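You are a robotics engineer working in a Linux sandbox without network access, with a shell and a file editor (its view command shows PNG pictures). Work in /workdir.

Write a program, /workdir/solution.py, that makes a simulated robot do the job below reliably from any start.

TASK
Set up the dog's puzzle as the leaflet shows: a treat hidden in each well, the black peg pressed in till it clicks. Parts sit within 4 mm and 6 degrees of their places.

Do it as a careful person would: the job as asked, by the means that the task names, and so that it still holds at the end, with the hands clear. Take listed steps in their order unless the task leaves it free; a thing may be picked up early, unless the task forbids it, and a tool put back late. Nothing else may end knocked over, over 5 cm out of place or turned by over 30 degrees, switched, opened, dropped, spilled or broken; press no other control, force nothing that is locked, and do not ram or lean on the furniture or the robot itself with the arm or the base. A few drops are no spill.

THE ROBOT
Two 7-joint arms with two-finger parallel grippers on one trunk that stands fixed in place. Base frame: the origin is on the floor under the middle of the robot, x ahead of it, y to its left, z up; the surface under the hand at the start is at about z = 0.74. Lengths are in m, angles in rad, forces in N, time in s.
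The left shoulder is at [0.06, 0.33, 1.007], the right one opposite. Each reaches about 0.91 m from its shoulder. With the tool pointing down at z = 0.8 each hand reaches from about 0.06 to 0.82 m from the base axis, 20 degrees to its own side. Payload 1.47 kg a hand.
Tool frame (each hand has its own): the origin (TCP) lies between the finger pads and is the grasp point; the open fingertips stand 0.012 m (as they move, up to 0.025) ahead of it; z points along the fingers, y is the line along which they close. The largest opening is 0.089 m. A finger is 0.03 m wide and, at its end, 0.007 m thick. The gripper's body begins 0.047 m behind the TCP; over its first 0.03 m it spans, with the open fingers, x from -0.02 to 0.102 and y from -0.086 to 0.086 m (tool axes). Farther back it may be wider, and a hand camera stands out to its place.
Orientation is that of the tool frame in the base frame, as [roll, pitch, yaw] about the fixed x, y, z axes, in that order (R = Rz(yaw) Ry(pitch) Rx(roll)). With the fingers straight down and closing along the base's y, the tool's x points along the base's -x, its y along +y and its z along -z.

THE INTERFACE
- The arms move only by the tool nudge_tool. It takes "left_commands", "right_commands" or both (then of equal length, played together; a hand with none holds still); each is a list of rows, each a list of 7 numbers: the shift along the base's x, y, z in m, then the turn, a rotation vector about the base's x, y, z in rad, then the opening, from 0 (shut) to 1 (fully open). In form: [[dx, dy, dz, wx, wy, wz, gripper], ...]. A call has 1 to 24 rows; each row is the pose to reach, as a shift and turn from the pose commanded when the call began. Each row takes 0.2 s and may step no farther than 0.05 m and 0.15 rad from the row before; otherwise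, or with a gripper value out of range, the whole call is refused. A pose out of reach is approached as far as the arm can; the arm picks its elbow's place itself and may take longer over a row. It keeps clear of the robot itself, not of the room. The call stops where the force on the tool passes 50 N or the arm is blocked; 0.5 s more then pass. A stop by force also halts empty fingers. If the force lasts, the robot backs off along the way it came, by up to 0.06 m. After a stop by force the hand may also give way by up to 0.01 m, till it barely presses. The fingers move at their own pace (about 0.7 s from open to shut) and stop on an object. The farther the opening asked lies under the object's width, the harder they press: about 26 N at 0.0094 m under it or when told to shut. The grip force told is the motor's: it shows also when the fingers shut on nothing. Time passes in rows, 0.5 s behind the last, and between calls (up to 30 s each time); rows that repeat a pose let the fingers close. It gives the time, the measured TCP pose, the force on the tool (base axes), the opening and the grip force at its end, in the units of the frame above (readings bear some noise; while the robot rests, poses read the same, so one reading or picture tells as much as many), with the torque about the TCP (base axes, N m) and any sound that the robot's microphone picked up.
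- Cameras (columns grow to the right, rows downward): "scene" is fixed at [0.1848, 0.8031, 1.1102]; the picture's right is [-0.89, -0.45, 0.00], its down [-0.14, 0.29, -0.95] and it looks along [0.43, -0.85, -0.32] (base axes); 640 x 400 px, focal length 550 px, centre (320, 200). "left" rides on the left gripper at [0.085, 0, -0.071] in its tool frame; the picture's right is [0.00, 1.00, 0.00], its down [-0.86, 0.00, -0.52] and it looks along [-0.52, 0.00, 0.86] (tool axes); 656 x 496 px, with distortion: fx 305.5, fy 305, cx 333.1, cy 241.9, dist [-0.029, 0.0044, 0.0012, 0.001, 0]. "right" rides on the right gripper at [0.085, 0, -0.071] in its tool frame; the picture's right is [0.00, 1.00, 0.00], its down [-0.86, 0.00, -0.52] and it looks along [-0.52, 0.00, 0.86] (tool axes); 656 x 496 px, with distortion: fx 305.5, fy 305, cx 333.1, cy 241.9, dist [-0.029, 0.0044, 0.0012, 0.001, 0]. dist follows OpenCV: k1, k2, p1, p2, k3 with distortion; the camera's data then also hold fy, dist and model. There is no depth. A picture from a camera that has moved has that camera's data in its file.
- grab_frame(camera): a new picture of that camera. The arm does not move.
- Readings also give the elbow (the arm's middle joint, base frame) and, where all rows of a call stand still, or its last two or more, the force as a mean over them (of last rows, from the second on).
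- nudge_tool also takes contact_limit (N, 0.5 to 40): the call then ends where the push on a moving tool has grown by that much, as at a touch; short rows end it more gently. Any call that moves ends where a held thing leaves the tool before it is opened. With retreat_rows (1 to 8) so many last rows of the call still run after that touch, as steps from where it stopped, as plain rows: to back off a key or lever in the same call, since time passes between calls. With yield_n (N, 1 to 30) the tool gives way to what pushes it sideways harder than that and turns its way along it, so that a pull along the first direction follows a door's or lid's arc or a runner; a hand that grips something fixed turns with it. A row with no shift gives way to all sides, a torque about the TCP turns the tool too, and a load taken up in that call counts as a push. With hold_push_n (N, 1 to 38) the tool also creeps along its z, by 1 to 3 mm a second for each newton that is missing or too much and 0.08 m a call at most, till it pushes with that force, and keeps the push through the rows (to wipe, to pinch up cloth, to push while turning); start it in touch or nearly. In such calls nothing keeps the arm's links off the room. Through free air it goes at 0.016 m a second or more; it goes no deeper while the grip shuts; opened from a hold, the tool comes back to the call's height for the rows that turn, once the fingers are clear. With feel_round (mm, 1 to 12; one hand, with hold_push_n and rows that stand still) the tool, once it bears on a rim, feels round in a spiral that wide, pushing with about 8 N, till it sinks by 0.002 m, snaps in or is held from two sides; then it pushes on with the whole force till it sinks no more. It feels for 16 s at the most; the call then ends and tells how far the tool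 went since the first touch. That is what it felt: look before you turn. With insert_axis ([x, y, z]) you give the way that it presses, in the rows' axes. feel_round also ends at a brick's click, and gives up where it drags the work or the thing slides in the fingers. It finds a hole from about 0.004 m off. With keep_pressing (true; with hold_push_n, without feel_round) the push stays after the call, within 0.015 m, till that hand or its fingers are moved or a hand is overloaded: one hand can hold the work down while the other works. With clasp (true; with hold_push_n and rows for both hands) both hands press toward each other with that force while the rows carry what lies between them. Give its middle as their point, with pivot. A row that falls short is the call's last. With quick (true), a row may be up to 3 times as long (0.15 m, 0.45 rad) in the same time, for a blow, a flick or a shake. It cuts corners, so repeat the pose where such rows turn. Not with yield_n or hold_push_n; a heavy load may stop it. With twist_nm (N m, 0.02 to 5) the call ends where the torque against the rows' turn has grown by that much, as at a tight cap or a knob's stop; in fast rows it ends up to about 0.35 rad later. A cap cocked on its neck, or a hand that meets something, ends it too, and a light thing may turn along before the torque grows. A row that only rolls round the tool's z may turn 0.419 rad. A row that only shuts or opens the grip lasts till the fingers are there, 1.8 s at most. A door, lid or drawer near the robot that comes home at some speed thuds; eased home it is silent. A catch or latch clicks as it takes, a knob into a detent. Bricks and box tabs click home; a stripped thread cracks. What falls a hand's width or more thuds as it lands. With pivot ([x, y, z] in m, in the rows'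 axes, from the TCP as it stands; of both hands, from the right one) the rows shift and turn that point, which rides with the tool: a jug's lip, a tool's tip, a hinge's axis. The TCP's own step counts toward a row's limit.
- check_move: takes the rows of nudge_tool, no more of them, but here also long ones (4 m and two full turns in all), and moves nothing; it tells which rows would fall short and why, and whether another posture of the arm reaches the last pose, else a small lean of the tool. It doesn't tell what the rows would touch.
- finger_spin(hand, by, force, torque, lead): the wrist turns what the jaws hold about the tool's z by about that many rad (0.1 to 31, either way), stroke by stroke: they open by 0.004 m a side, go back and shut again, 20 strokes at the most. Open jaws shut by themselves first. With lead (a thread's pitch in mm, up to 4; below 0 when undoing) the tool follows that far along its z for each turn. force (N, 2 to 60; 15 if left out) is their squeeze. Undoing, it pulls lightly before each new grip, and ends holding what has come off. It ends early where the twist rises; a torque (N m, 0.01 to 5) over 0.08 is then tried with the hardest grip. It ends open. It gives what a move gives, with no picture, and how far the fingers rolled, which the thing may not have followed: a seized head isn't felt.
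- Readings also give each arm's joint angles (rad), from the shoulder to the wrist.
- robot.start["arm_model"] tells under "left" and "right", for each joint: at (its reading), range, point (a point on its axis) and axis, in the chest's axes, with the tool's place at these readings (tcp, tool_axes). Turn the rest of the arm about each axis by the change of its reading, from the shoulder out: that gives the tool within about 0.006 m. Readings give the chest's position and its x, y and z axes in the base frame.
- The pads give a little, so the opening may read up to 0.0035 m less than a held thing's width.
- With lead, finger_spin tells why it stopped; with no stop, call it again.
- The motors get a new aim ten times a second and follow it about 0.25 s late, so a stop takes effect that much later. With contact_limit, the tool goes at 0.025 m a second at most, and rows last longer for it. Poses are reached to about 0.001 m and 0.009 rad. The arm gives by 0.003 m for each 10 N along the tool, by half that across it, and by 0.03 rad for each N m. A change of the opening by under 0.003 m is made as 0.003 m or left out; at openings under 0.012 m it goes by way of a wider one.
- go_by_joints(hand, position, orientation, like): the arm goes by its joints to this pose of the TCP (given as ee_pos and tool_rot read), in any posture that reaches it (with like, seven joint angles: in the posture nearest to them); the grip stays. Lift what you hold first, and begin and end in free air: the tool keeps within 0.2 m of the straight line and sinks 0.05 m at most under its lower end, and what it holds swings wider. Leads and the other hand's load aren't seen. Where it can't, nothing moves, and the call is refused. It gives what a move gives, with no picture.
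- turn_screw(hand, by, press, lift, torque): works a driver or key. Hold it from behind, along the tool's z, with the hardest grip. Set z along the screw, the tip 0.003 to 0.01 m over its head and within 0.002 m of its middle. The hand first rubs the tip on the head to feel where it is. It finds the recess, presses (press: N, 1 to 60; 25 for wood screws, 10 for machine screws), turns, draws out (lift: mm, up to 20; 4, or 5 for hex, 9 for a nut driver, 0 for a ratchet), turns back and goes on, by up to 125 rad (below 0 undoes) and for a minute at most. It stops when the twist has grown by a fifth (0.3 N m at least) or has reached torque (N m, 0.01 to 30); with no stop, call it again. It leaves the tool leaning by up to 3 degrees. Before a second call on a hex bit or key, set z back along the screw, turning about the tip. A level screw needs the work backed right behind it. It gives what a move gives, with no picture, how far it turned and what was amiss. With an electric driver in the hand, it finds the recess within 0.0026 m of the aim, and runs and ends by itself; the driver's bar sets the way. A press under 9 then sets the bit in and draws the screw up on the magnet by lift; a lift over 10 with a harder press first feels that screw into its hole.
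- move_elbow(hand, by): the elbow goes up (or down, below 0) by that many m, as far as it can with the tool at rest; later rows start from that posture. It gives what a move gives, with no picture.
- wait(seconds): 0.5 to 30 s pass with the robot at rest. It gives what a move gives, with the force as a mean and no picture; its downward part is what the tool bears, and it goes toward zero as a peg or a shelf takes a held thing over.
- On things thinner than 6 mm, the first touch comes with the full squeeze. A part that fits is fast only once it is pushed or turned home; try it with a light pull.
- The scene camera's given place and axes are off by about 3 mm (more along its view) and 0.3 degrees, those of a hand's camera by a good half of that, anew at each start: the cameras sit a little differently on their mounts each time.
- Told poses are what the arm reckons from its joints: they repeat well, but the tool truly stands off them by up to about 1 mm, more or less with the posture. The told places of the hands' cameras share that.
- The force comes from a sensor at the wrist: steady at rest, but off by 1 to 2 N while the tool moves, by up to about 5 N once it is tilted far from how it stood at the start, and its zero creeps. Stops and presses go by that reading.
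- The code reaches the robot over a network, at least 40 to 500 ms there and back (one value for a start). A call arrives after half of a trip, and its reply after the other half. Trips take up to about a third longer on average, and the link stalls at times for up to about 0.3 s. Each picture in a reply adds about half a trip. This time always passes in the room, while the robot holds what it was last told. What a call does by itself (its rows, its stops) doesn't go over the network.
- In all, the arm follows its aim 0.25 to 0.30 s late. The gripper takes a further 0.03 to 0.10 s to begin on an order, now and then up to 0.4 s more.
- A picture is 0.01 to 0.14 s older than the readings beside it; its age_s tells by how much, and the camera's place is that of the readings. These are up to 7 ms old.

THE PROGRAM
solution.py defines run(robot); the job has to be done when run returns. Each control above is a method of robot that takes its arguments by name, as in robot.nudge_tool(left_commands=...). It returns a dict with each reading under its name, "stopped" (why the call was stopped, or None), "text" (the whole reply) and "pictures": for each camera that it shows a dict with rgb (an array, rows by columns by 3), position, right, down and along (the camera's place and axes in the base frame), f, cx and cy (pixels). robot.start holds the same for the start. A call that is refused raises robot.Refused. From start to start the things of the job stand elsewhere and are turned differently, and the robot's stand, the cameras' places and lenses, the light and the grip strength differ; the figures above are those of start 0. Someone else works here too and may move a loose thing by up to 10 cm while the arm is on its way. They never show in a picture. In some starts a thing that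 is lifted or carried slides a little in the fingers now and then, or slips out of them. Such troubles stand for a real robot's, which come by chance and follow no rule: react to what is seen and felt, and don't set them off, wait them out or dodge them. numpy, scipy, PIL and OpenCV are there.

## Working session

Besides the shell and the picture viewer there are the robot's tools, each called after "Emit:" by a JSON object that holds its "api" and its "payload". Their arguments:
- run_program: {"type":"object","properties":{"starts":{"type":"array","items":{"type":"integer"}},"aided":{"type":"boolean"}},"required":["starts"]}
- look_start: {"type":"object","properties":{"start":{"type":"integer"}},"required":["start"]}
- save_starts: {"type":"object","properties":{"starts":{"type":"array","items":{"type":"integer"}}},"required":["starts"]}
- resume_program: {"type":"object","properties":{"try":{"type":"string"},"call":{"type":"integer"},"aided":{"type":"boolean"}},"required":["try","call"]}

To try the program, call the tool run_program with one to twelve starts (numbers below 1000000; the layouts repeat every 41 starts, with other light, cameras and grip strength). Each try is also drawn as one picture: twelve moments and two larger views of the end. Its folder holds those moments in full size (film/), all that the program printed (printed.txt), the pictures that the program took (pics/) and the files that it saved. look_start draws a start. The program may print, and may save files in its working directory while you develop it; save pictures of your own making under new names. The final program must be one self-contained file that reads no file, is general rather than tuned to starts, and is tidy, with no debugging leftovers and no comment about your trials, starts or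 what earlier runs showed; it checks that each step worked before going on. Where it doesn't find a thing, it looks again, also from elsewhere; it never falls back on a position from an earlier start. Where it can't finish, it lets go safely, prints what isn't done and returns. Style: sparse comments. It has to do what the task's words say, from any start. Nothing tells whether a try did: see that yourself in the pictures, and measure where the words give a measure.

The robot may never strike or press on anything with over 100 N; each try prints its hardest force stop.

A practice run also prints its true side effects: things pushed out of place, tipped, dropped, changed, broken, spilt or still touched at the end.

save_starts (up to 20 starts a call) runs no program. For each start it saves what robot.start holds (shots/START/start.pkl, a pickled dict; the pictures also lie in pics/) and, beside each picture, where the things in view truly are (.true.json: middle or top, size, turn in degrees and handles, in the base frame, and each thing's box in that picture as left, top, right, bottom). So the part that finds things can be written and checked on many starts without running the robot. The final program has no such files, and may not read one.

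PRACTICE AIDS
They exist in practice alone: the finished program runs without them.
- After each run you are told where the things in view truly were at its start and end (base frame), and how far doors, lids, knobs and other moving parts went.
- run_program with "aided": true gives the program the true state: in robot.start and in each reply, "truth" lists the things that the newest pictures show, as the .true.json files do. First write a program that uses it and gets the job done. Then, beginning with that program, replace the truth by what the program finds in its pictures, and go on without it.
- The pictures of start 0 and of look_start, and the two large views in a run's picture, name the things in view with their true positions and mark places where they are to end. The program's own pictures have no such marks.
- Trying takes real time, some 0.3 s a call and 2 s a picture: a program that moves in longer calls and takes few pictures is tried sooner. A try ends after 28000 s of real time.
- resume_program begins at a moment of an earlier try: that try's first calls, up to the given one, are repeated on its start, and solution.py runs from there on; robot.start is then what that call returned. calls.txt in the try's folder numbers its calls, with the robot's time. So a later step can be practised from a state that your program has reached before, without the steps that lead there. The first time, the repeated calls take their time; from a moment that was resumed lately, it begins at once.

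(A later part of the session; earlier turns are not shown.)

```bash
cd /workdir; cat src/d_arm.py src/e_places.py
```

```text
# ---------------------------------------------------------------- room to move

GRIPPER_BODY = np.vstack([grid((-24, 24), (-50, 50), (-45, -45), (3, 5, 1)),
                          grid((-55, -55), (-25, 25), (-116, -72), (1, 3, 3)),
                          grid((72, 108), (-20, 20), (-95, -57), (3, 3, 2)),
                          lathe((40, -135), (45, -190), (50, -240), sides=10)])


def hand_points(opening):
    """Points on the fingers' ends, and on the bulk of the hand behind them."""
    w, t = opening / 2 / MM, fingertip(opening) / MM
    tips = np.vstack([grid((-15, 15), (w, w + 7), (t, t), (7, 3, 1)),
                      grid((-15, 15), (w, w + 7), (t - 30, t - 5), (2, 2, 6)),
                      grid((-10, 10), (w + 14, w + 14), (t - 35, t - 7), (3, 1, 4))])
    links = np.vstack([grid((-15, 15), (w + 18, w + 18), (t - 43, t - 43), (2, 1, 1)),
                       grid((-7, 7), (w + 42, w + 42), (t - 58, t - 58), (2, 1, 1))])
    return np.vstack([tips, tips * (1, -1, 1)]), np.vstack([links, links * (1, -1, 1), GRIPPER_BODY])


class Heights:
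    """Height maps of everything on the table: true to size, and with a safety margin."""
    CELL, ORIGIN, SIZE = 0.0015, np.array([-0.3, -0.95]), (1000, 1270)

    def __init__(self, things):
        self.fine = np.full(self.SIZE, TABLE_Z, np.float32)
        pieces, self.to_leaflet = [], frame((-9, 0, 0))
        for thing in things:
            if thing.kind == "leaflet":
                self.to_leaflet = inverse(thing.T)
                pieces += [apply(thing.T, box((0.5 * s - 8, 190), (-216, 216), (0, 0.87 * s + 9)))
                           for s in range(0, 301, 10)]
            else:
                pieces += thing.solid()
        pieces += [box((1070, 1300), (-1000, 1000), (0, 3000)), box((-300, 1300), (-1000, -720), (0, 3000))]
        for piece in sorted(pieces, key=lambda P: P[:, 2].max()):
            corners = np.round((piece[:, 1::-1] - self.ORIGIN[::-1]) / self.CELL * 8).astype(np.int32)
            cv2.fillConvexPoly(self.fine, cv2.convexHull(corners), float(piece[:, 2].max()), cv2.LINE_8, 3)
        self.wide = cv2.dilate(self.fine, cv2.getStructuringElement(cv2.MORPH_ELLIPSE, (15, 15)))

    def under(self, P, wide=False):
        i = np.clip(np.round((P[..., :2] - self.ORIGIN) / self.CELL).astype(int), 0, np.array(self.SIZE) - 1)
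        return (self.wide if wide else self.fine)[i[..., 0], i[..., 1]]

    def gap(self, P, wide=False):
        return (P[..., 2] - self.under(P, wide)).min(-1)

    def berth(self, P):
        """How far the points keep from the leaflet, which a light touch would topple."""
        x, y, z = np.moveaxis(apply(self.to_leaflet, P), -1, 0)
        return norm(np.maximum(np.stack([0.5 * z - 0.87 * x, abs(y) - 0.21, z - 0.261], -1), 0)).min(-1)


def line(a, b, count):
    """Poses from just after a up to b, for whole batches: (n, count, 6)."""
    a, b = np.broadcast_arrays(np.atleast_2d(a), np.atleast_2d(b))
    return a[:, None] + (b - a)[:, None] * (np.arange(1, count + 1) / count)[:, None]


CROSSING = range(2, 20)     # a path's poses between its rise and its descent


def raised(pose, by):
    return pose + np.multiply.outer(by, (0, 0, 1, 0, 0, 0))


# ---------------------------------------------------------------- one arm

class Arm:
    def __init__(self, robot, side):
        self.robot, self.side = robot, side
        model, chest = robot.start["arm_model"][side], np.array(robot.start["chest position"])
        self.zero, self.range = np.array(model["at"]), np.array(model["range"])
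        self.points, self.tcp = np.array(model["point"]) + chest, np.array(model["tcp"]) + chest
        self.axes = np.array(model["axis"]) / norm(np.array(model["axis"]))[:, None]
        self.tool_axes = np.array(model["tool_axes"]).T
        self.skew = np.cross(np.eye(3), self.axes[:, None])
        self.shoulder = self.points[0]
        self.mount, self.grey, self.other = np.zeros(6), None, None
        self.widest = robot.start[side + "_opening"]
        self.width = self.widest
        self.read(robot.start)
        self.aim, self.parked_q = self.tool, self.q
        self.load, self.held = None, None

    def read(self, reply):
        self.reply = reply
        self.tool = frame(reply[self.side + "_ee_pos"])
        self.tool[:3, :3] = Rotation.from_euler("xyz", reply[self.side + "_tool_rot"]).as_matrix()
        self.q = np.array(reply[self.side + "_joint angles"])
        self.opening = reply[self.side + "_opening"]
        usual = heading(self.tool[:3, 3] - self.shoulder) + self.q[6] * np.sign(self.axes[6, 2])
        yaw = usual + wrap(heading(self.tool[:3, 1]) + PI / 2 - usual)
        self.pose = np.r_[self.tool[:3, 3], yaw, np.arctan2(self.tool[2, 0], -self.tool[2, 2]),
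                          -np.arcsin(self.tool[2, 1])]

    def unwound(self, poses):
        """The same poses, with the yaw at which the wrist is least wound up."""
        poses = np.array(poses, float)
        outward = heading(poses[..., :3] - self.shoulder)
        poses[..., 3] = outward + wrap(poses[..., 3] - outward)
        return poses

    def kinematics(self, q):
        R, t = np.tile(np.eye(3), (len(q), 1, 1)), np.zeros((len(q), 3))
        points, axes = [], []
        for angle, point, axis, K in zip((q - self.zero).T, self.points, self.axes, self.skew):
            points.append(R @ point + t)
            axes.append(R @ axis)
            R = R @ (np.eye(3) + np.sin(angle)[:, None, None] * K + (1 - np.cos(angle))[:, None, None] * (K @ K))
            t = points[-1] - R @ point
        return R @ self.tcp + t, R @ self.tool_axes, np.stack(points, 1), np.stack(axes, 1)

    def solve(self, q, poses, rounds=2, level=0.0):
        """Least joint motion to the poses, as the robot does it; level draws the elbow upright."""
        goal = tool_axes(poses)
        for _ in range(rounds):
            p, R, points, axes = self.kinematics(q)
            miss = np.c_[poses[:, :3] - p, np.cross(R, goal, axis=1).sum(2) / 2]
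            J = np.concatenate([np.cross(axes, p[:, None] - points), axes], 2)
            pull = np.zeros_like(q)
            pull[:, 2] = -level * q[:, 2]
            wanted = (miss - (pull[:, None] @ J)[:, 0])[..., None]
            step = J @ np.linalg.solve(J.transpose(0, 2, 1) @ J + 1e-5 * np.eye(6), wanted)
            q = q + np.clip(pull + step[..., 0], -0.5, 0.5)
        return q

    def skeleton(self, q):
        p, _, points, _ = self.kinematics(q)
        elbow, wrist, flange = points[:, 3], points[:, 4], points[:, 6]
        return np.stack([elbow, (2 * elbow + wrist) / 3, (elbow + 2 * wrist) / 3, wrist,
                         (wrist + flange) / 2, flange, (flange + p) / 2, p], 1)

    def rehearse(self, q, paths, heights, opening, loads):
        """Cost of each path (infinite where it can't be done) and its last joints; loads are points on the tool."""
        q = np.array(np.broadcast_to(q, (len(paths), 7)))
        cost, strain = np.zeros(len(paths)), np.zeros(len(paths))
        tips, bulk = hand_points(opening)
        neighbour = self.other.skeleton(self.other.parked_q[None])[0]

        def margins(q):
            return np.c_[q[:, 5] - 0.2, q[:, 3] - 0.56, 2.98 - q[:, 3],
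                         np.minimum(q - self.range[:, 0], self.range[:, 1] - q)[:, [0, 1, 2, 4, 6]] - 0.1]

        least = np.minimum(margins(q) - 0.03, 0)
        for k in range(paths.shape[1]):
            live = np.flatnonzero(np.isfinite(cost))
            if not len(live):
                break
            poses, before = paths[live, k], q[live]
            q[live] = now = self.solve(before, poses)
            bones, axes = self.skeleton(now), tool_axes(poses).transpose(0, 2, 1)
            fine, coarse, load = (poses[:, None, :3] + points @ axes for points in (tips, bulk, loads[live]))
            room = margins(now)
            ok = ((room > least[live]).all(1) & (norm(bones[:, -1] - poses[:, :3]) < 0.003)
                  & (heights.gap(fine) > 0.0008) & (heights.gap(coarse, True) > 0.008)
                  & (heights.gap(bones[:, :4], True) > 0.08) & (heights.berth(bones[:, :6]) > 0.075)
                  & (norm(bones[:, :, None] - neighbour).min((1, 2)) > 0.2))
            berth = heights.berth(np.concatenate([fine, coarse, load], 1))
            cost[live] += (1 if k in CROSSING else 0.2) * (0.014 / np.maximum(berth, 0.008)) ** 3
            if k in CROSSING:
                ok &= (berth > 0.008) & (heights.gap(load) > 0.005)
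            tight = np.maximum(1 - room / (0.3, 0.3, 0.2, 0.3, 0.3, 0.3, 0.3, 0.6), 0).sum(1)
            tight += 0.5 * (heights.gap(fine, True) < 0) + 0.5 * (heights.gap(coarse, True) < 0.02)
            strain[live] = np.maximum(strain[live], tight)
            cost[live] += np.where(ok, 0.1 * abs(now - before) @ (1, 1, 2, 1, 2, 1, 1), np.inf)
        return cost + strain, q

    def nudge(self, tools, **options):
        turn = self.aim[:3, :3].T
        rows = [[*(T[:3, 3] - self.aim[:3, 3]), *Rotation.from_matrix(T[:3, :3] @ turn).as_rotvec(),
                 self.width / self.widest] for T in tools]
        reply = self.robot.nudge_tool(**{self.side + "_commands": np.array(rows).tolist()}, **options)
        self.read(reply)
        self.other.read(reply)
        slack = inverse(tools[-1]) @ self.tool
        turned = Rotation.from_matrix(slack[:3, :3]).as_rotvec()
        arrived = not reply["stopped"] and norm(slack[:3, 3]) < 0.004 and norm(turned) < 0.03
        self.aim = tools[-1] @ frame(0.3 * slack[:3, 3], 0.3 * turned) if arrived else self.tool
        return arrived

    def follow(self, path, step=0.03, **options):
        """Moves through the poses; tells whether the tool got to the last."""
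        path = np.vstack([self.pose, path])
        legs = np.diff(path, axis=0)
        along = np.r_[0, np.cumsum(np.maximum(norm(legs[:, :3]) / step, norm(legs[:, 3:]) / 0.125) + 1e-9)]
        marks = np.linspace(0, along[-1], int(np.ceil(along[-1])) + 1)[1:]
        tools = [tool_frame(pose) for pose in np.stack([np.interp(marks, along, column) for column in path.T], 1)]
        tools.append(tools[-1])
        chunks = np.array_split(np.array(tools), -(-len(tools) // 24))
        return all(self.nudge(chunk, **options) for chunk in chunks)

    def move(self, path, step=0.03, **options):
        if not self.follow(path, step, **options):
            raise Trouble("the %s hand was held up" % self.side)

    def rise(self, by):
        """Goes straight up, slowly at first."""
        self.follow([raised(self.pose, by)], 0.012)

    def grip(self, width):
        self.width = min(width, self.widest)
        self.nudge([self.aim] * 2)

    def push(self, force, rows, **options):
        """Bears straight down for a while; tells whether that made a sound."""
        self.nudge([self.aim] * rows, hold_push_n=force, insert_axis=[0, 0, -1], **options)
        self.aim = self.tool
        return bool(self.reply.get("heard"))

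    def look(self, reply=None):
        picture = (reply or self.robot.grab_frame(camera=self.side))["pictures"][self.side]
        view = View(picture, self.tool, self.opening, self.mount, self.grey)
        self.grey = view.grey
        return view

    def swing_to(self, pose):
        """Goes by the joints to the pose, with the elbow upright; a wide swing is made only well above the table."""
        outward, sense = heading(pose[:3] - self.shoulder), np.sign(self.axes[0, 2])
        seed = np.array([[sense * outward, 0.2, 0, 1.8, 0, 1.14, sense * (outward - pose[3])]])
        like = self.solve(seed, pose[None], 30, 0.3)[0]
        sound = (abs(like) < (2, 1.9, 0.3, 3, 2, 3, 2.9)).all() and like[5] > 0.3
        if sound and (min(pose[2], self.pose[2]) > TABLE_Z + 0.22 or abs(like - self.q).max() < 1.0):
            angles = Rotation.from_matrix(tool_axes(pose)).as_euler("xyz")
            try:
                self.read(self.robot.go_by_joints(hand=self.side, position=pose[:3].tolist(),
                                                  orientation=angles.tolist(), like=like.tolist()))
                self.aim = self.tool
            except self.robot.Refused:
                pass


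# ---------------------------------------------------------------- grasps and places

CARRY = 0.08
# Per kind, in mm: the grip point's height on the thing, its width there, the opening to come with,
# and the height on the thing that the fingers must stay above.
GRIPS = {"treat": (12.5, 17, 27, 6.5), "slider": (28, 21, 42, 16), "lid": (33, 21, 44, 16), "peg": (45, 23, 38, -99)}
RIM_GRIPS = {"slider": (3.5, 56, 74, -99), "lid": (9.5, 52, 70, -99)}      # for when it lies on its knob
BY_SHAFT, BY_ENDS = (12, 13, 26, -99), (26, 52, 66, -99)                    # for a peg that is hemmed in
GENTLE = 0.0125     # the opening to ask for on a treat, which is brittle
TILTS = (0, 0.18, 0.35, 0.5, 0.62, 0.74, 0.84, 0.93)
ASIDES = MM * np.array([0, -4, 4, -8, 8, -11, 11])


def tipped(thing):
    return thing.kind in RIM_GRIPS and lean(thing.T) > 1.2


def grip_of(thing):
    return MM * np.array(thing.grip or (RIM_GRIPS if tipped(thing) else GRIPS)[thing.kind])


def grip_point(thing, T=None):
    return apply(thing.T if T is None else T, UP * grip_of(thing)[0])


def grasps(thing, heights, yaw=0.0):
    """Tool poses that take the thing by its knob, rim, head or upper half."""
    if thing.kind == "treat":
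        square = heading(thing.T[:3, 0]) + np.arange(4) * PI / 2
        poses = deepest(thing, heights, square, TILTS[:4])
        for askew in (0, 0.2, 0.4, 0.6, 0.78):
            if not len(poses):
                poses = np.vstack([deepest(thing, heights, np.r_[square - askew, square + askew], TILTS[:5], aside)
                                   for aside in ASIDES])
        return poses
    if lean(thing.T) < 0.1:
        yaws = yaw + np.arange(24) * PI / 12
        stretched = [deepest(thing, heights, yaws, [TILTS[-2]], aside) for aside in (-0.002, 0.003)]
        return np.vstack([deepest(thing, heights, yaws, TILTS), *stretched])
    if thing.grip is BY_ENDS:
        yaws = heading(thing.T[:3, 2]) + np.array([-PI, PI]) / 2
        return np.vstack([deepest(thing, heights, yaws, TILTS[:4], aside) for aside in ASIDES])
    poses = []
    for roll in (0,) if thing.kind == "slider" else (0, -0.14, 0.14, -0.26, 0.26):      # about its axis, for reach
        askew = np.arcsin(np.clip(np.tan(roll) / np.tan(lean(thing.T)), -1, 1))
        yaws = heading(thing.T[:3, 2]) + np.array([askew, PI - askew])
        poses.append(deepest(thing, heights, yaws, TILTS + (-0.18, -0.35, -0.5), roll=roll))
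    return np.vstack(poses)


def deepest(thing, heights, yaws, tilts, aside=None, roll=0.0):
    """For each yaw and tilt the deepest grasp that there is room for, if any; aside is off the pads' middle."""
    _, width, opening, floor = grip_of(thing)
    poses = np.array([[(0, 0, 0, yaw, tilt, roll)] * 12 for tilt in tilts for yaw in yaws], float)
    axes, tilt = tool_axes(poses), poses[..., 4]
    inward = np.linspace(0.012, 0.003 if lean(thing.T) > 0.1 else 0.001, 12) + 0 * tilt
    aside = np.clip(-0.02 * tilt, -0.008, 0.008) if aside is None else aside + 0 * tilt
    on_pad = np.stack([aside, 0 * tilt, fingertip(width) - inward], -1)
    poses[..., :3] = grip_point(thing) - (axes @ on_pad[..., None])[..., 0]
    tips, bulk = (poses[..., None, :3] + np.vstack(points) @ axes.swapaxes(-1, -2)
                  for points in zip(hand_points(width), hand_points(opening)))
    own = apply(inverse(thing.T), tips)
    room = ((heights.gap(tips) > 0.002) & (heights.gap(bulk, True) > 0.009)
            & ((own[..., 2] > floor) | (norm(own[..., :2]) > 0.04)).all(-1))
    return poses[np.arange(len(poses)), room.argmax(1)][room.any(1)]


class Place:
    """A pose to set a thing down in, given in the board's frame or else the base's."""

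    def __init__(self, T, board=None, period=None, cost=0.0):
        self.T, self.board, self.period, self.cost = T, board, period, cost

    def pose(self):
        return self.board.T @ self.T if self.board else self.T

    def tools(self, thing, held, near=None):
        """Tool poses that put the thing there, or the one nearest to a yaw; held is its pose in the tool's frame."""
        T, axis = self.pose(), held[:3, 2]
        level = np.array([0, 0, 0, 0, np.arctan2(axis[0], -axis[2]), -np.arcsin(axis[1])])
        if thing.grip is BY_ENDS:
            yaws, tilts, level = np.array([heading(T[:3, 2]) + np.sign(axis[1]) * PI / 2]), 0, np.zeros(6)
        elif lean(T) > 0.1:
            yaws, tilts = heading(T[:3, 2]) + np.array([0, PI]), wrap(level[4] + lean(T) * np.array([-1, 1]))
        elif self.period:
            yaws = heading(T[:3, 0]) - heading(tool_axes(level) @ held[:3, 0]) + np.arange(0, 6.2, self.period)
            tilts = level[4]
        else:
            yaws, tilts = (near or 0) + np.arange(18) * PI / 9, level[4]
        poses = np.tile(level, (len(yaws), 1))
        poses[:, 3], poses[:, 4] = (near or 0) + wrap(yaws - (near or 0)), tilts
        poses[:, :3] = T[:3, 3] - tool_axes(poses) @ held[:3, 3]
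        if not self.board:
            poses[:, 2] = TABLE_Z - lowest(thing, held, poses)
        return poses if near is None else poses[abs(poses[:, 3] - near).argmin()]


def lowest(thing, held, poses):
    """Height of the held thing's lowest point over the TCP."""
    return (tool_axes(poses)[..., 2, :] @ apply(held, thing.points).T).min(-1)


def on_board(at, z):
    return frame(MM * np.array([*at, z]))


# The sliders end a little deeper than their wells' middles, which leaves the peg room.
SLIDER_HOMES = {c: on_board((x, CHANNEL_Y), FLOOR) for c, x in zip(CHANNEL_WELLS, (-110.3, -59.6, -8.8))}
LID_HOMES = {c: on_board(at, FLOOR - 7) for c, at in ROUND_WELLS.items()}
# A treat is let go where the fingers stay clear of the board and of the channel's lips.
TREAT_DROPS = {c: on_board(at, FLOOR + (3 if c in CHANNEL_WELLS else -3)) for c, at in WELLS.items()}
PEG_DROP = on_board(PEG_HOLE, FLOOR - 8)


def cruise(start, ends, height):
    """Paths that rise to the height, cross over and come down to the ends."""
    start, ends = np.broadcast_arrays(np.atleast_2d(start), np.atleast_2d(ends))
    a, b = (raised(pose, np.maximum(height - pose[:, 2], 0)) for pose in (start, ends))
    return np.concatenate([line(start, a, CROSSING.start), line(a, b, len(CROSSING)), line(b, ends, 3)], 1)


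def variants(paths, shoulder):
    """Crossings as they are, with less tilt in their middle to spare the wrist, and drawn in towards the shoulder."""
    eased, drawn = paths.copy(), paths.copy()
    phase = np.linspace(0, PI, len(CROSSING) + 1)[1:]
    eased[:, CROSSING, 4] *= 1 - 0.85 * np.sin(phase) ** 2
    a, b = (paths[:, k - 1, None, :2] for k in (CROSSING.start, CROSSING.stop))
    along = a + (b - a) * np.sin(phase[:, None] / 2) ** 2
    drawn[:, CROSSING, :2] = along + 0.2 * np.sin(phase[:, None]) * (shoulder[:2] - along)
    return np.concatenate([paths, eased, drawn])
```

```bash
cd /workdir; cat src/a_model.py src/z_dev.py; cat tools/runs.py tools/show.py tools/ed.py tools/build.sh
```

```text
"""Sets up the dog puzzle in the leaflet's order: treats, sliders, peg, treats, lids."""
import copy

import cv2
import numpy as np
from scipy.ndimage import gaussian_filter
from scipy.spatial import Delaunay
from scipy.spatial.transform import Rotation

MM = 0.001
PI = np.pi
UP = np.array([0.0, 0.0, 1.0])
TABLE_Z = 0.74
CAMERA = np.array([0.085, 0.0, -0.071])
CAMERA_PITCH = 0.544


class Trouble(Exception):
    """A step did not work out."""


# ---------------------------------------------------------------- geometry

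def frame(p=(0, 0, 0), w=(0, 0, 0)):
    T = np.eye(4)
    T[:3, :3] = cv2.Rodrigues(np.array(w, float))[0]
    T[:3, 3] = p
    return T


def apply(T, P):
    return np.asarray(P) @ T[:3, :3].T + T[:3, 3]


def inverse(T):
    return np.linalg.inv(T)


def wrap(angle, period=2 * PI):
    return (angle + period / 2) % period - period / 2


def heading(v):
    return np.arctan2(v[..., 1], v[..., 0])


def norm(v):
    return np.linalg.norm(v, axis=-1)


def lean(T):
    return np.arccos(np.clip(T[2, 2], -1, 1))


def levelled(T):
    return frame((T[0, 3], T[1, 3], TABLE_Z), UP * heading(T[:3, 0]))


def tool_axes(pose):
    """Axes of a pose (x, y, z, yaw, tilt, roll): the camera faces yaw, the fingers swing to it by tilt."""
    (c, ct, cr), (s, st, sr) = (np.moveaxis(f(pose[..., 3:, None]), -2, 0) for f in (np.cos, np.sin))
    ahead, left = np.concatenate([ct, 0 * ct, st], -1), np.concatenate([-sr * st, -cr, sr * ct], -1)
    return np.stack([c * ahead - s * left, s * ahead + c * left, np.concatenate([cr * st, -sr, -cr * ct], -1)], -2)


def tool_frame(pose):
    T = frame(pose[:3])
    T[:3, :3] = tool_axes(np.asarray(pose))
    return T


# ---------------------------------------------------------------- shapes, as convex pieces given in mm

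def lathe(*profile, at=(0, 0), sides=36):
    a = np.arange(sides) * 2 * PI / sides
    return MM * np.vstack([np.c_[at[0] + r * np.cos(a), at[1] + r * np.sin(a), 0 * a + z] for r, z in profile])


def box(xs, ys, zs, cuts=2):
    return MM * np.array([(x, y, z) for x in np.linspace(*xs, cuts) for y in ys for z in zs], float)


def grid(xs, ys, zs, counts):
    axes = [np.linspace(*span, n) for span, n in zip((xs, ys, zs), counts)]
    return MM * np.stack(np.meshgrid(*axes, indexing="ij"), -1).reshape(-1, 3)


def plate(half_x, half_y, corner, zs):
    a = np.arange(4)[:, None] * PI / 2 + np.linspace(0, PI / 2, 4)
    middles = np.array([(1, 1), (-1, 1), (-1, -1), (1, -1)]) * (half_x - corner, half_y - corner)
    rim = (middles[:, None] + corner * np.stack([np.cos(a), np.sin(a)], -1)).reshape(-1, 2)
    return MM * np.vstack([np.c_[rim, np.full(len(rim), z)] for z in zs])


def fingertip(opening):
    """How far the fingertips stand ahead of the TCP; they swing on 55 mm links."""
    return np.sqrt(0.055 ** 2 - (opening / 2 - 0.009) ** 2) - 0.030


def finger_pieces(opening):
    w, t = opening / 2 / MM, fingertip(opening) / MM
    one = [box((-15, 15), (w, w + 7), (t - 34, t)),
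           box((-10, 10), (w + 1, w + 14), (t - 55, t - 13)),
           np.vstack([box((-15, 15), (w + 4, w + 20), (t - 55, t - 39)), box((-15, 15), (10, 28), (-80, -76))]),
           np.vstack([box((-8, 8), (w + 15, w + 38), (t - 60, t - 52)), box((-8, 8), (27, 43), (-95, -85))])]
    return one + [piece * (1, -1, 1) for piece in one]


FLOOR = 32
CHANNEL_Y = 45
CHANNEL_WELLS = {"green": (-110, CHANNEL_Y), "orange": (-59, CHANNEL_Y), "purple": (-8, CHANNEL_Y)}
ROUND_WELLS = {"blue": (95, -50), "yellow": (0, -50), "red": (-95, -50)}
WELLS = {**CHANNEL_WELLS, **ROUND_WELLS}
PEG_HOLE = (27.4, CHANNEL_Y)
PEG_LOOSE, PEG_HOME, PEG_LENGTH = 17, 7, 52
PEG_LEAN = 1.44
DISH_FLOOR = 4
WELL_FLOOR = 7
TREAT_HEIGHT = 16
BAY = (105, CHANNEL_Y)
SLAB = np.vstack([plate(150, 95, 5, (0, FLOOR)), box((-140, 140), (-95, 95), (0, FLOOR), 15)])
RAILS = [box((-147, 145), (3, 16), (FLOOR, 41), 15), box((-147, 145), (74, 87), (FLOOR, 41), 15),
         box((-147, 60), (3, 24), (41, 46), 11), box((-147, 60), (66, 87), (41, 46), 11),
         box((-147, -136.5), (3, 87), (FLOOR, 46))]

SHAPES = {
    "board": [SLAB] + RAILS,
    "slider": [plate(25, 28, 4.5, (0, 7)), lathe((7.7, 7), (7.7, 20)),
               lathe((7.7, 20), (10.4, 24), (10.4, 32), (8.3, 34))],
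    "lid": [lathe((16.5, 0), (16.5, 7)), lathe((26, 7), (26, 12)), lathe((8, 12), (8, 25)),
            lathe((8, 25), (10.5, 29), (10.5, 37), (9, 39))],
    "peg": [lathe((5, 0), (6.5, 1.7), (6.5, 37)), lathe((6.5, 36.5), (11.7, 39), (11.7, 50.7), (10.7, 52))],
    "treat": [np.vstack([plate(6.7, 6.7, 0.2, (0, 16)), plate(8, 8, 1.5, (0.5, 15.5)), plate(8.5, 8.5, 2, (2, 14))])],
    "block": [plate(25, 25, 2, (0, 18))],
    "leaflet": [MM * np.array([(0.5 * s, y, 0.87 * s) for s in np.linspace(0, 300, 9) for y in (-210, 210)])],
}

# Outlines of the board: colour, whether it lies inside (1) or outside (-1), and pieces.
BOARD_OUTLINES = [("timber", 1, SHAPES["board"]), ("brown", 1, RAILS)] + [
    (colour, side, [lathe((r, FLOOR), at=at, sides=60)])
    for colour, at in ROUND_WELLS.items() for side, r in ((1, 34), (-1, 28))]


def ring_pieces(at):
    inner, outer = (lathe((r, FLOOR), at=at, sides=16) for r in (29.5, 34))
    return [np.array([inner[i - 1], inner[i], outer[i], outer[i - 1]]) for i in range(16)]


# Hue and its half range in degrees, least and most saturation.
COLOURS = {"red": (1, 10, 0.38, 2), "orange": (22, 9, 0.66, 2), "yellow": (49, 8, 0.44, 2),
           "green": (124, 36, 0.19, 2), "blue": (221, 20, 0.24, 2), "purple": (278, 34, 0.19, 2),
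           "brown": (17, 12, 0.24, 0.72), "timber": (28, 20, 0.19, 0.7)}


class Thing:
    def __init__(self, name, kind, colour):
        self.name, self.kind, self.colour = name, kind, colour
        self.pieces = SHAPES[kind]
        self.outlines = BOARD_OUTLINES if kind == "board" else [(colour, 1, self.pieces)]
        self.points = np.vstack(self.pieces)
        self.middle = (self.points.min(0) + self.points.max(0)) / 2
        self.T, self.score, self.missing, self.grip = None, 0.0, False, None

    @property
    def centre(self):
        return apply(self.T, self.middle)

    def solid(self, T=None):
        return [apply(self.T if T is None else T, piece) for piece in self.pieces]



# ======== dev tail
import time as _time, sys as _sys, pickle as _pickle
np.set_printoptions(precision=2, suppress=True, linewidth=220)
_looks = []
_log = open('log.txt', 'w')
import builtins as _b
def _p(*a): _b.print(*a, file=_log, flush=True)
def print(*a): _p(*a); _b.print('#%d' % _spy.n, *a)
_DROP = ({"treat":.1,"slider":.15,"lid":.2,"peg":.4},2,(.15,.98))
class _Spy:
    def __init__(s, r):
        s.r, s.start, s.Refused, s.n, s.truth, s.t, s.k = r, r.start, r.Refused, 0, r.start.get('truth'), 0, 0
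        s.drops, s.rng = 0, np.random.default_rng(int(sum(p['rgb'].sum() for p in r.start.get('pictures', {}).values())))
    def __getattr__(s, name):
        def call(**k):
            f = _sys._getframe(1); chain = []
            while f and len(chain) < 2:
                n = f.f_code.co_name
                if not n.startswith(('<', '_')) and n not in ('nudge', 'follow', 'move', 'look', 'carry', 'go', 'lookouts', 'push'): chain.append(n)
                f = f.f_back
            s.n += 1; chain = '<'.join(chain)
            key = [a for a in k if a.endswith('commands')]
            arm = key and _job and getattr(_job, key[0].split('_')[0])
            if _DROP and arm and arm.load and chain.startswith('hover<set_down') and len(k[key[0]]) > 5 and _spy.drops < _DROP[1] and s.rng.random() < _DROP[0].get(arm.load.kind, 0):
                rows = k[key[0]]; cut = int(len(rows) * s.rng.uniform(*_DROP[2])); rows = [list(r) for r in rows[:cut + 2]]; s.drops += 1
                for r in rows[cut:]: r[6] = (arm.opening + 0.02) / arm.widest
                s.r.nudge_tool(**{key[0]: rows}); s.r.nudge_tool(**{key[0]: [[0, 0, 0, 0, 0, 0, rows[-1][6]]] * 2}); s.n += 2
                o = s.r.nudge_tool(**{key[0]: [[0] * 6 + [arm.width / arm.widest]] * 2}); o['stopped'] = 'DEV DROP ' + arm.load.name
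            else: o = getattr(s.r, name)(**k)
            if o.get('truth'): s.truth = o['truth']
            side = k.get('hand') or k.get('camera') or ('left' if 'left_commands' in k else 'right')
            opts = {a: b for a, b in k.items() if not a.endswith('commands') and a not in ('position', 'orientation', 'like')}
            if name == 'grab_frame': s.k += 1; s.chain = chain; _p('#%d LOOK %d %s %s' % (s.n, s.k, side, chain))
            else:
                extra = {a: b for a, b in o.items() if not a.startswith(('left', 'right', 'chest', 'stopped in')) and a not in ('text', 'pictures', 'time', 'truth') and b}
                if 'stopped' in extra: extra['stopped'] = extra['stopped'].split('; the commanded')[0]
                _p('#%d t%.0f %s %s' % (s.n, o['time'], side[0], chain), opts or '', np.array(o[side + '_ee_pos']) * 1000, 'F', o[side + '_force'], 'op %.1f/%.0f' % (o[side + '_opening'] * 1000, o[side + '_grip_force']), extra or '', np.array(o[side + '_joint angles']) if name != 'nudge_tool' or extra or abs(o[side + '_joint angles'][2]) > .45 else '')
            return o
        return call
_NAMES = {'board': 'puzzle board', 'treat': 'dog treat', 'peg': 'locking peg'}
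def _cmp(thing, T=None):
    T = thing.T if T is None else T
    if T is None: return 'None'
    c = apply(T, thing.middle)
    out = '%s %s yaw %.1f lean %.1f' % (thing.name, c * 1000, np.degrees(heading(T[:3, 0])), np.degrees(lean(T)))
    ts = [t for t in (_spy.truth or []) if t['name'] == _NAMES.get(thing.name, thing.name)]
    if ts:
        t = min(ts, key=lambda t: norm(c - t['centre']))
        out += ' | err %s yaw %s tilt %s' % ((c - t['centre']) * 1000, t['yaw'], t['tilt'])
    return out
def _after(name, show):
    f = getattr(Job, name)
    def _g(self, *a, **k):
        global _job; _job = self
        try: r = f(self, *a, **k)
        except Trouble: _p('   ', name, 'FAILED', _last, _best); raise
        text = show(self, r, *a)
        if text: _p('   ', name, text)
        return r
    setattr(Job, name, _g)
_fit, _best_fit, _look, _last, _best, _job = fit, best_fit, Arm.look, '', '', None
def fit(thing, *a, **k):
    global _last
    r = _fit(thing, *a, **k); _last = '(%.2f)' % r[1]; return r
def best_fit(*a, **k):
    global _best
    r = _best_fit(*a, **k); _best = '[%.2f]' % r[0]; return r
def _l(arm, reply=None):
    v = _look(arm, reply)
    if reply is None:
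        _looks.append(dict(side=arm.side, tool=arm.tool, opening=arm.opening, mount=arm.mount, grey=arm.grey, truth=_spy.truth, chain=_spy.chain, n=_spy.n,
                           things=[(t.name, t.T) for t in _job.things()] if _job else [], load=arm.load and arm.load.name, held=arm.held))
    return v
Arm.look = _l
_after('sight', lambda J, r, thing, *a: '%s %s %s' % (r, _best, _cmp(thing)))
_after('holds_treat', lambda J, r, v, c: '%s %s %s' % (r, c, _sq))
_after('note_stray', lambda J, r, v: '%s %s' % (_sq, [_cmp(t) for t in J.treats if t in J.riding]))
_after('count_treats', lambda J, r: '%s %d' % (sorted(J.filled), len(J.treats)))
_squares, _support, _sq, _sup = squares, support, '', ''
def squares(*a):
    global _sq
    r = _squares(*a); _sq = '<%.2f>' % r[0].max(); return r
def support(*a):
    global _sup
    r = _support(*a); _sup = '{%.2f}' % r; return r
_after('sight_load', lambda J, r, arm, view: '%s grip %s axis %s %s' % (_last, grip_point(arm.load, arm.held) * 1000, arm.held[:3, 2], _cmp(arm.load)))
_after('track_board', lambda J, r, *a: '%s %s %s' % (_last, _sup, _cmp(J.board)))
_after('examine', lambda J, r, thing, T: '%s %s %s' % (r, _best, _cmp(thing)))
_after('lid_shows', lambda J, r, v, lid: '%s %s' % (r, _cmp(lid)))
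_after('peg_in_hole', lambda J, r: '%s %s %s' % (r, _best, _cmp(J.peg)))
_after('calibrate', lambda J, r, arm: str(arm.mount * 1000))
_after('park', lambda J, r, arm: '')
_after('survey', lambda J, r: '\n      '.join(['%.2f ' % t.score + _cmp(t) for t in J.things()]))
_after('plan', lambda J, r, thing, places, arms=None: '' if arms else '%s %s cost %.2f %s' % (r[1] and r[1].side, thing.name, r[0], r[3]))
_after('stages', lambda J, r, *a: str(np.sort([s.cost for s in r])[:12]))
_run = run
def run(robot):
    global _spy
    _spy = _Spy(robot); t0 = _time.time()
    try: _run(_spy)
    finally:
        _pickle.dump(_looks, open('looks.pkl', 'wb'))
        print('real %.0f cpu %.0f' % (_time.time() - t0, _time.process_time()))
_plan, _forced = Job.plan, []
def _fp(J, thing, places, arms=None):
    want = BY_ENDS
    if _FORCE and thing.kind == 'peg' and not arms and not _forced and int(J.robot.start['pictures']['scene']['rgb'].sum()) % 2:
        if thing.grip is not want: return (np.inf, None, None, None)
        _forced.append(1); print('FORCED', want)
    return _plan(J, thing, places, arms)
Job.plan = _fp
_FORCE = False
_RESUME = False
if _RESUME:
    _init, _ainit, _survey = Seeker.__init__, Arm.__init__, Job.survey
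    def _ai(s, robot, side):
        _ainit(s, robot, side); s.widest = 0.0888
    def _si(s, robot):
        _p('keys', list(robot.start), list(robot.start.get('pictures', {})))
        robot.start = dict(robot.start)
        robot.start['pictures'] = {c: robot.r.grab_frame(camera=c)['pictures'][c] for c in ('left', 'right')}
        _init(s, robot)
        for a in s.arms: a.grey = None
    def _sv(s):
        _survey(s)
        s.filled |= set(CHANNEL_WELLS)
        for c, t in s.sliders.items(): s.record(t, s.board.T @ SLIDER_HOMES[c])
        s.peg.T = s.board.T @ PEG_DROP; s.peg.missing = True
    Arm.__init__, Seeker.__init__, Job.survey = _ai, _si, _sv
from vis import *
import pickle
class Run:
    def __init__(s,name):
        s.dir='/workdir/runs/'+name; s.L=pickle.load(open(s.dir+'/looks.pkl','rb'))
        s.files=[f[:-4] for f in sorted(glob.glob(s.dir+'/pics/*.png'),key=lambda f:int(os.path.basename(f).split('_')[0])) if '/000_' not in f]
    def __getitem__(s,k): return s.L[k-1]
    def view(s,k,mount=None):
        l=s[k]; return View(cam.load(s.files[k-1]),l['tool'],l['opening'],l['mount'] if mount is None else mount,l['grey'])
    def thing(s,k,name):
        kind={'board':'board','peg':'peg','treat':'treat','peg block':'block'}.get(name,name.split()[-1])
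        t=Thing(name,kind,{'board':'timber','peg':'black','treat':'brown','block':'brown'}.get(kind,name.split()[0])); t.T=dict(s[k]['things'])[name]; return t
    def truth(s,k,name):
        name={'board':'puzzle board','treat':'dog treat','peg':'locking peg'}.get(name,name)
        return [t for t in s[k]['truth'] if t['name']==name]
def label(im,t):
    cv2.putText(im,str(t),(4,16),0,.55,(0,0,0),3); cv2.putText(im,str(t),(4,16),0,.55,(255,255,255),1); return im
def scene(R,k):
    S=Scene(); d=R[k]['things']
    for t in [S.board,S.leaflet,S.block,*S.parts]: t.T=dict(d).get(t.name)
    for t in S.parts:
        if t.T is not None: S.record(t,t.T)
    return S
def vw(R,k,S):
    v=R.view(k); v.wood=v.mask(S.board.solid()); return v
def err(R,k,t):
    u=R.truth(k,t.name)
    if t.T is None or not u: return None
    u=min(u,key=lambda u:norm(t.centre-u['centre']))
    return '%s lean %.1f true %s'%((t.centre-u['centre'])*1000, np.degrees(lean(t.T)), u['tilt'])
from runs import *
cols=int(sys.argv[1]); zoom=float(sys.argv[2]); size=int(sys.argv[3]); ims=[]
for a in sys.argv[4:]:
    if '_' in a: R=Run(a); continue
    v=R.view(int(a)); ims.append(label(draw(v,[],((333,275 if zoom>1 else 248),248/zoom),size,False),R.dir[-10:]+' '+a))
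sheet(ims,cols)
def sub(path, old, new, count=1):
    path='/workdir/src/'+path
    s=open(path).read(); assert old in s, (path, old[:60]); open(path,'w').write(s.replace(old,new,count))
#!/bin/bash
cd /workdir
if [ "$1" = final ]; then cat src/[a-y]_*.py > solution.py; else cat src/[a-z]_*.py > solution.py; fi
python -m py_compile solution.py && wc -l solution.py; rm -rf __pycache__
```

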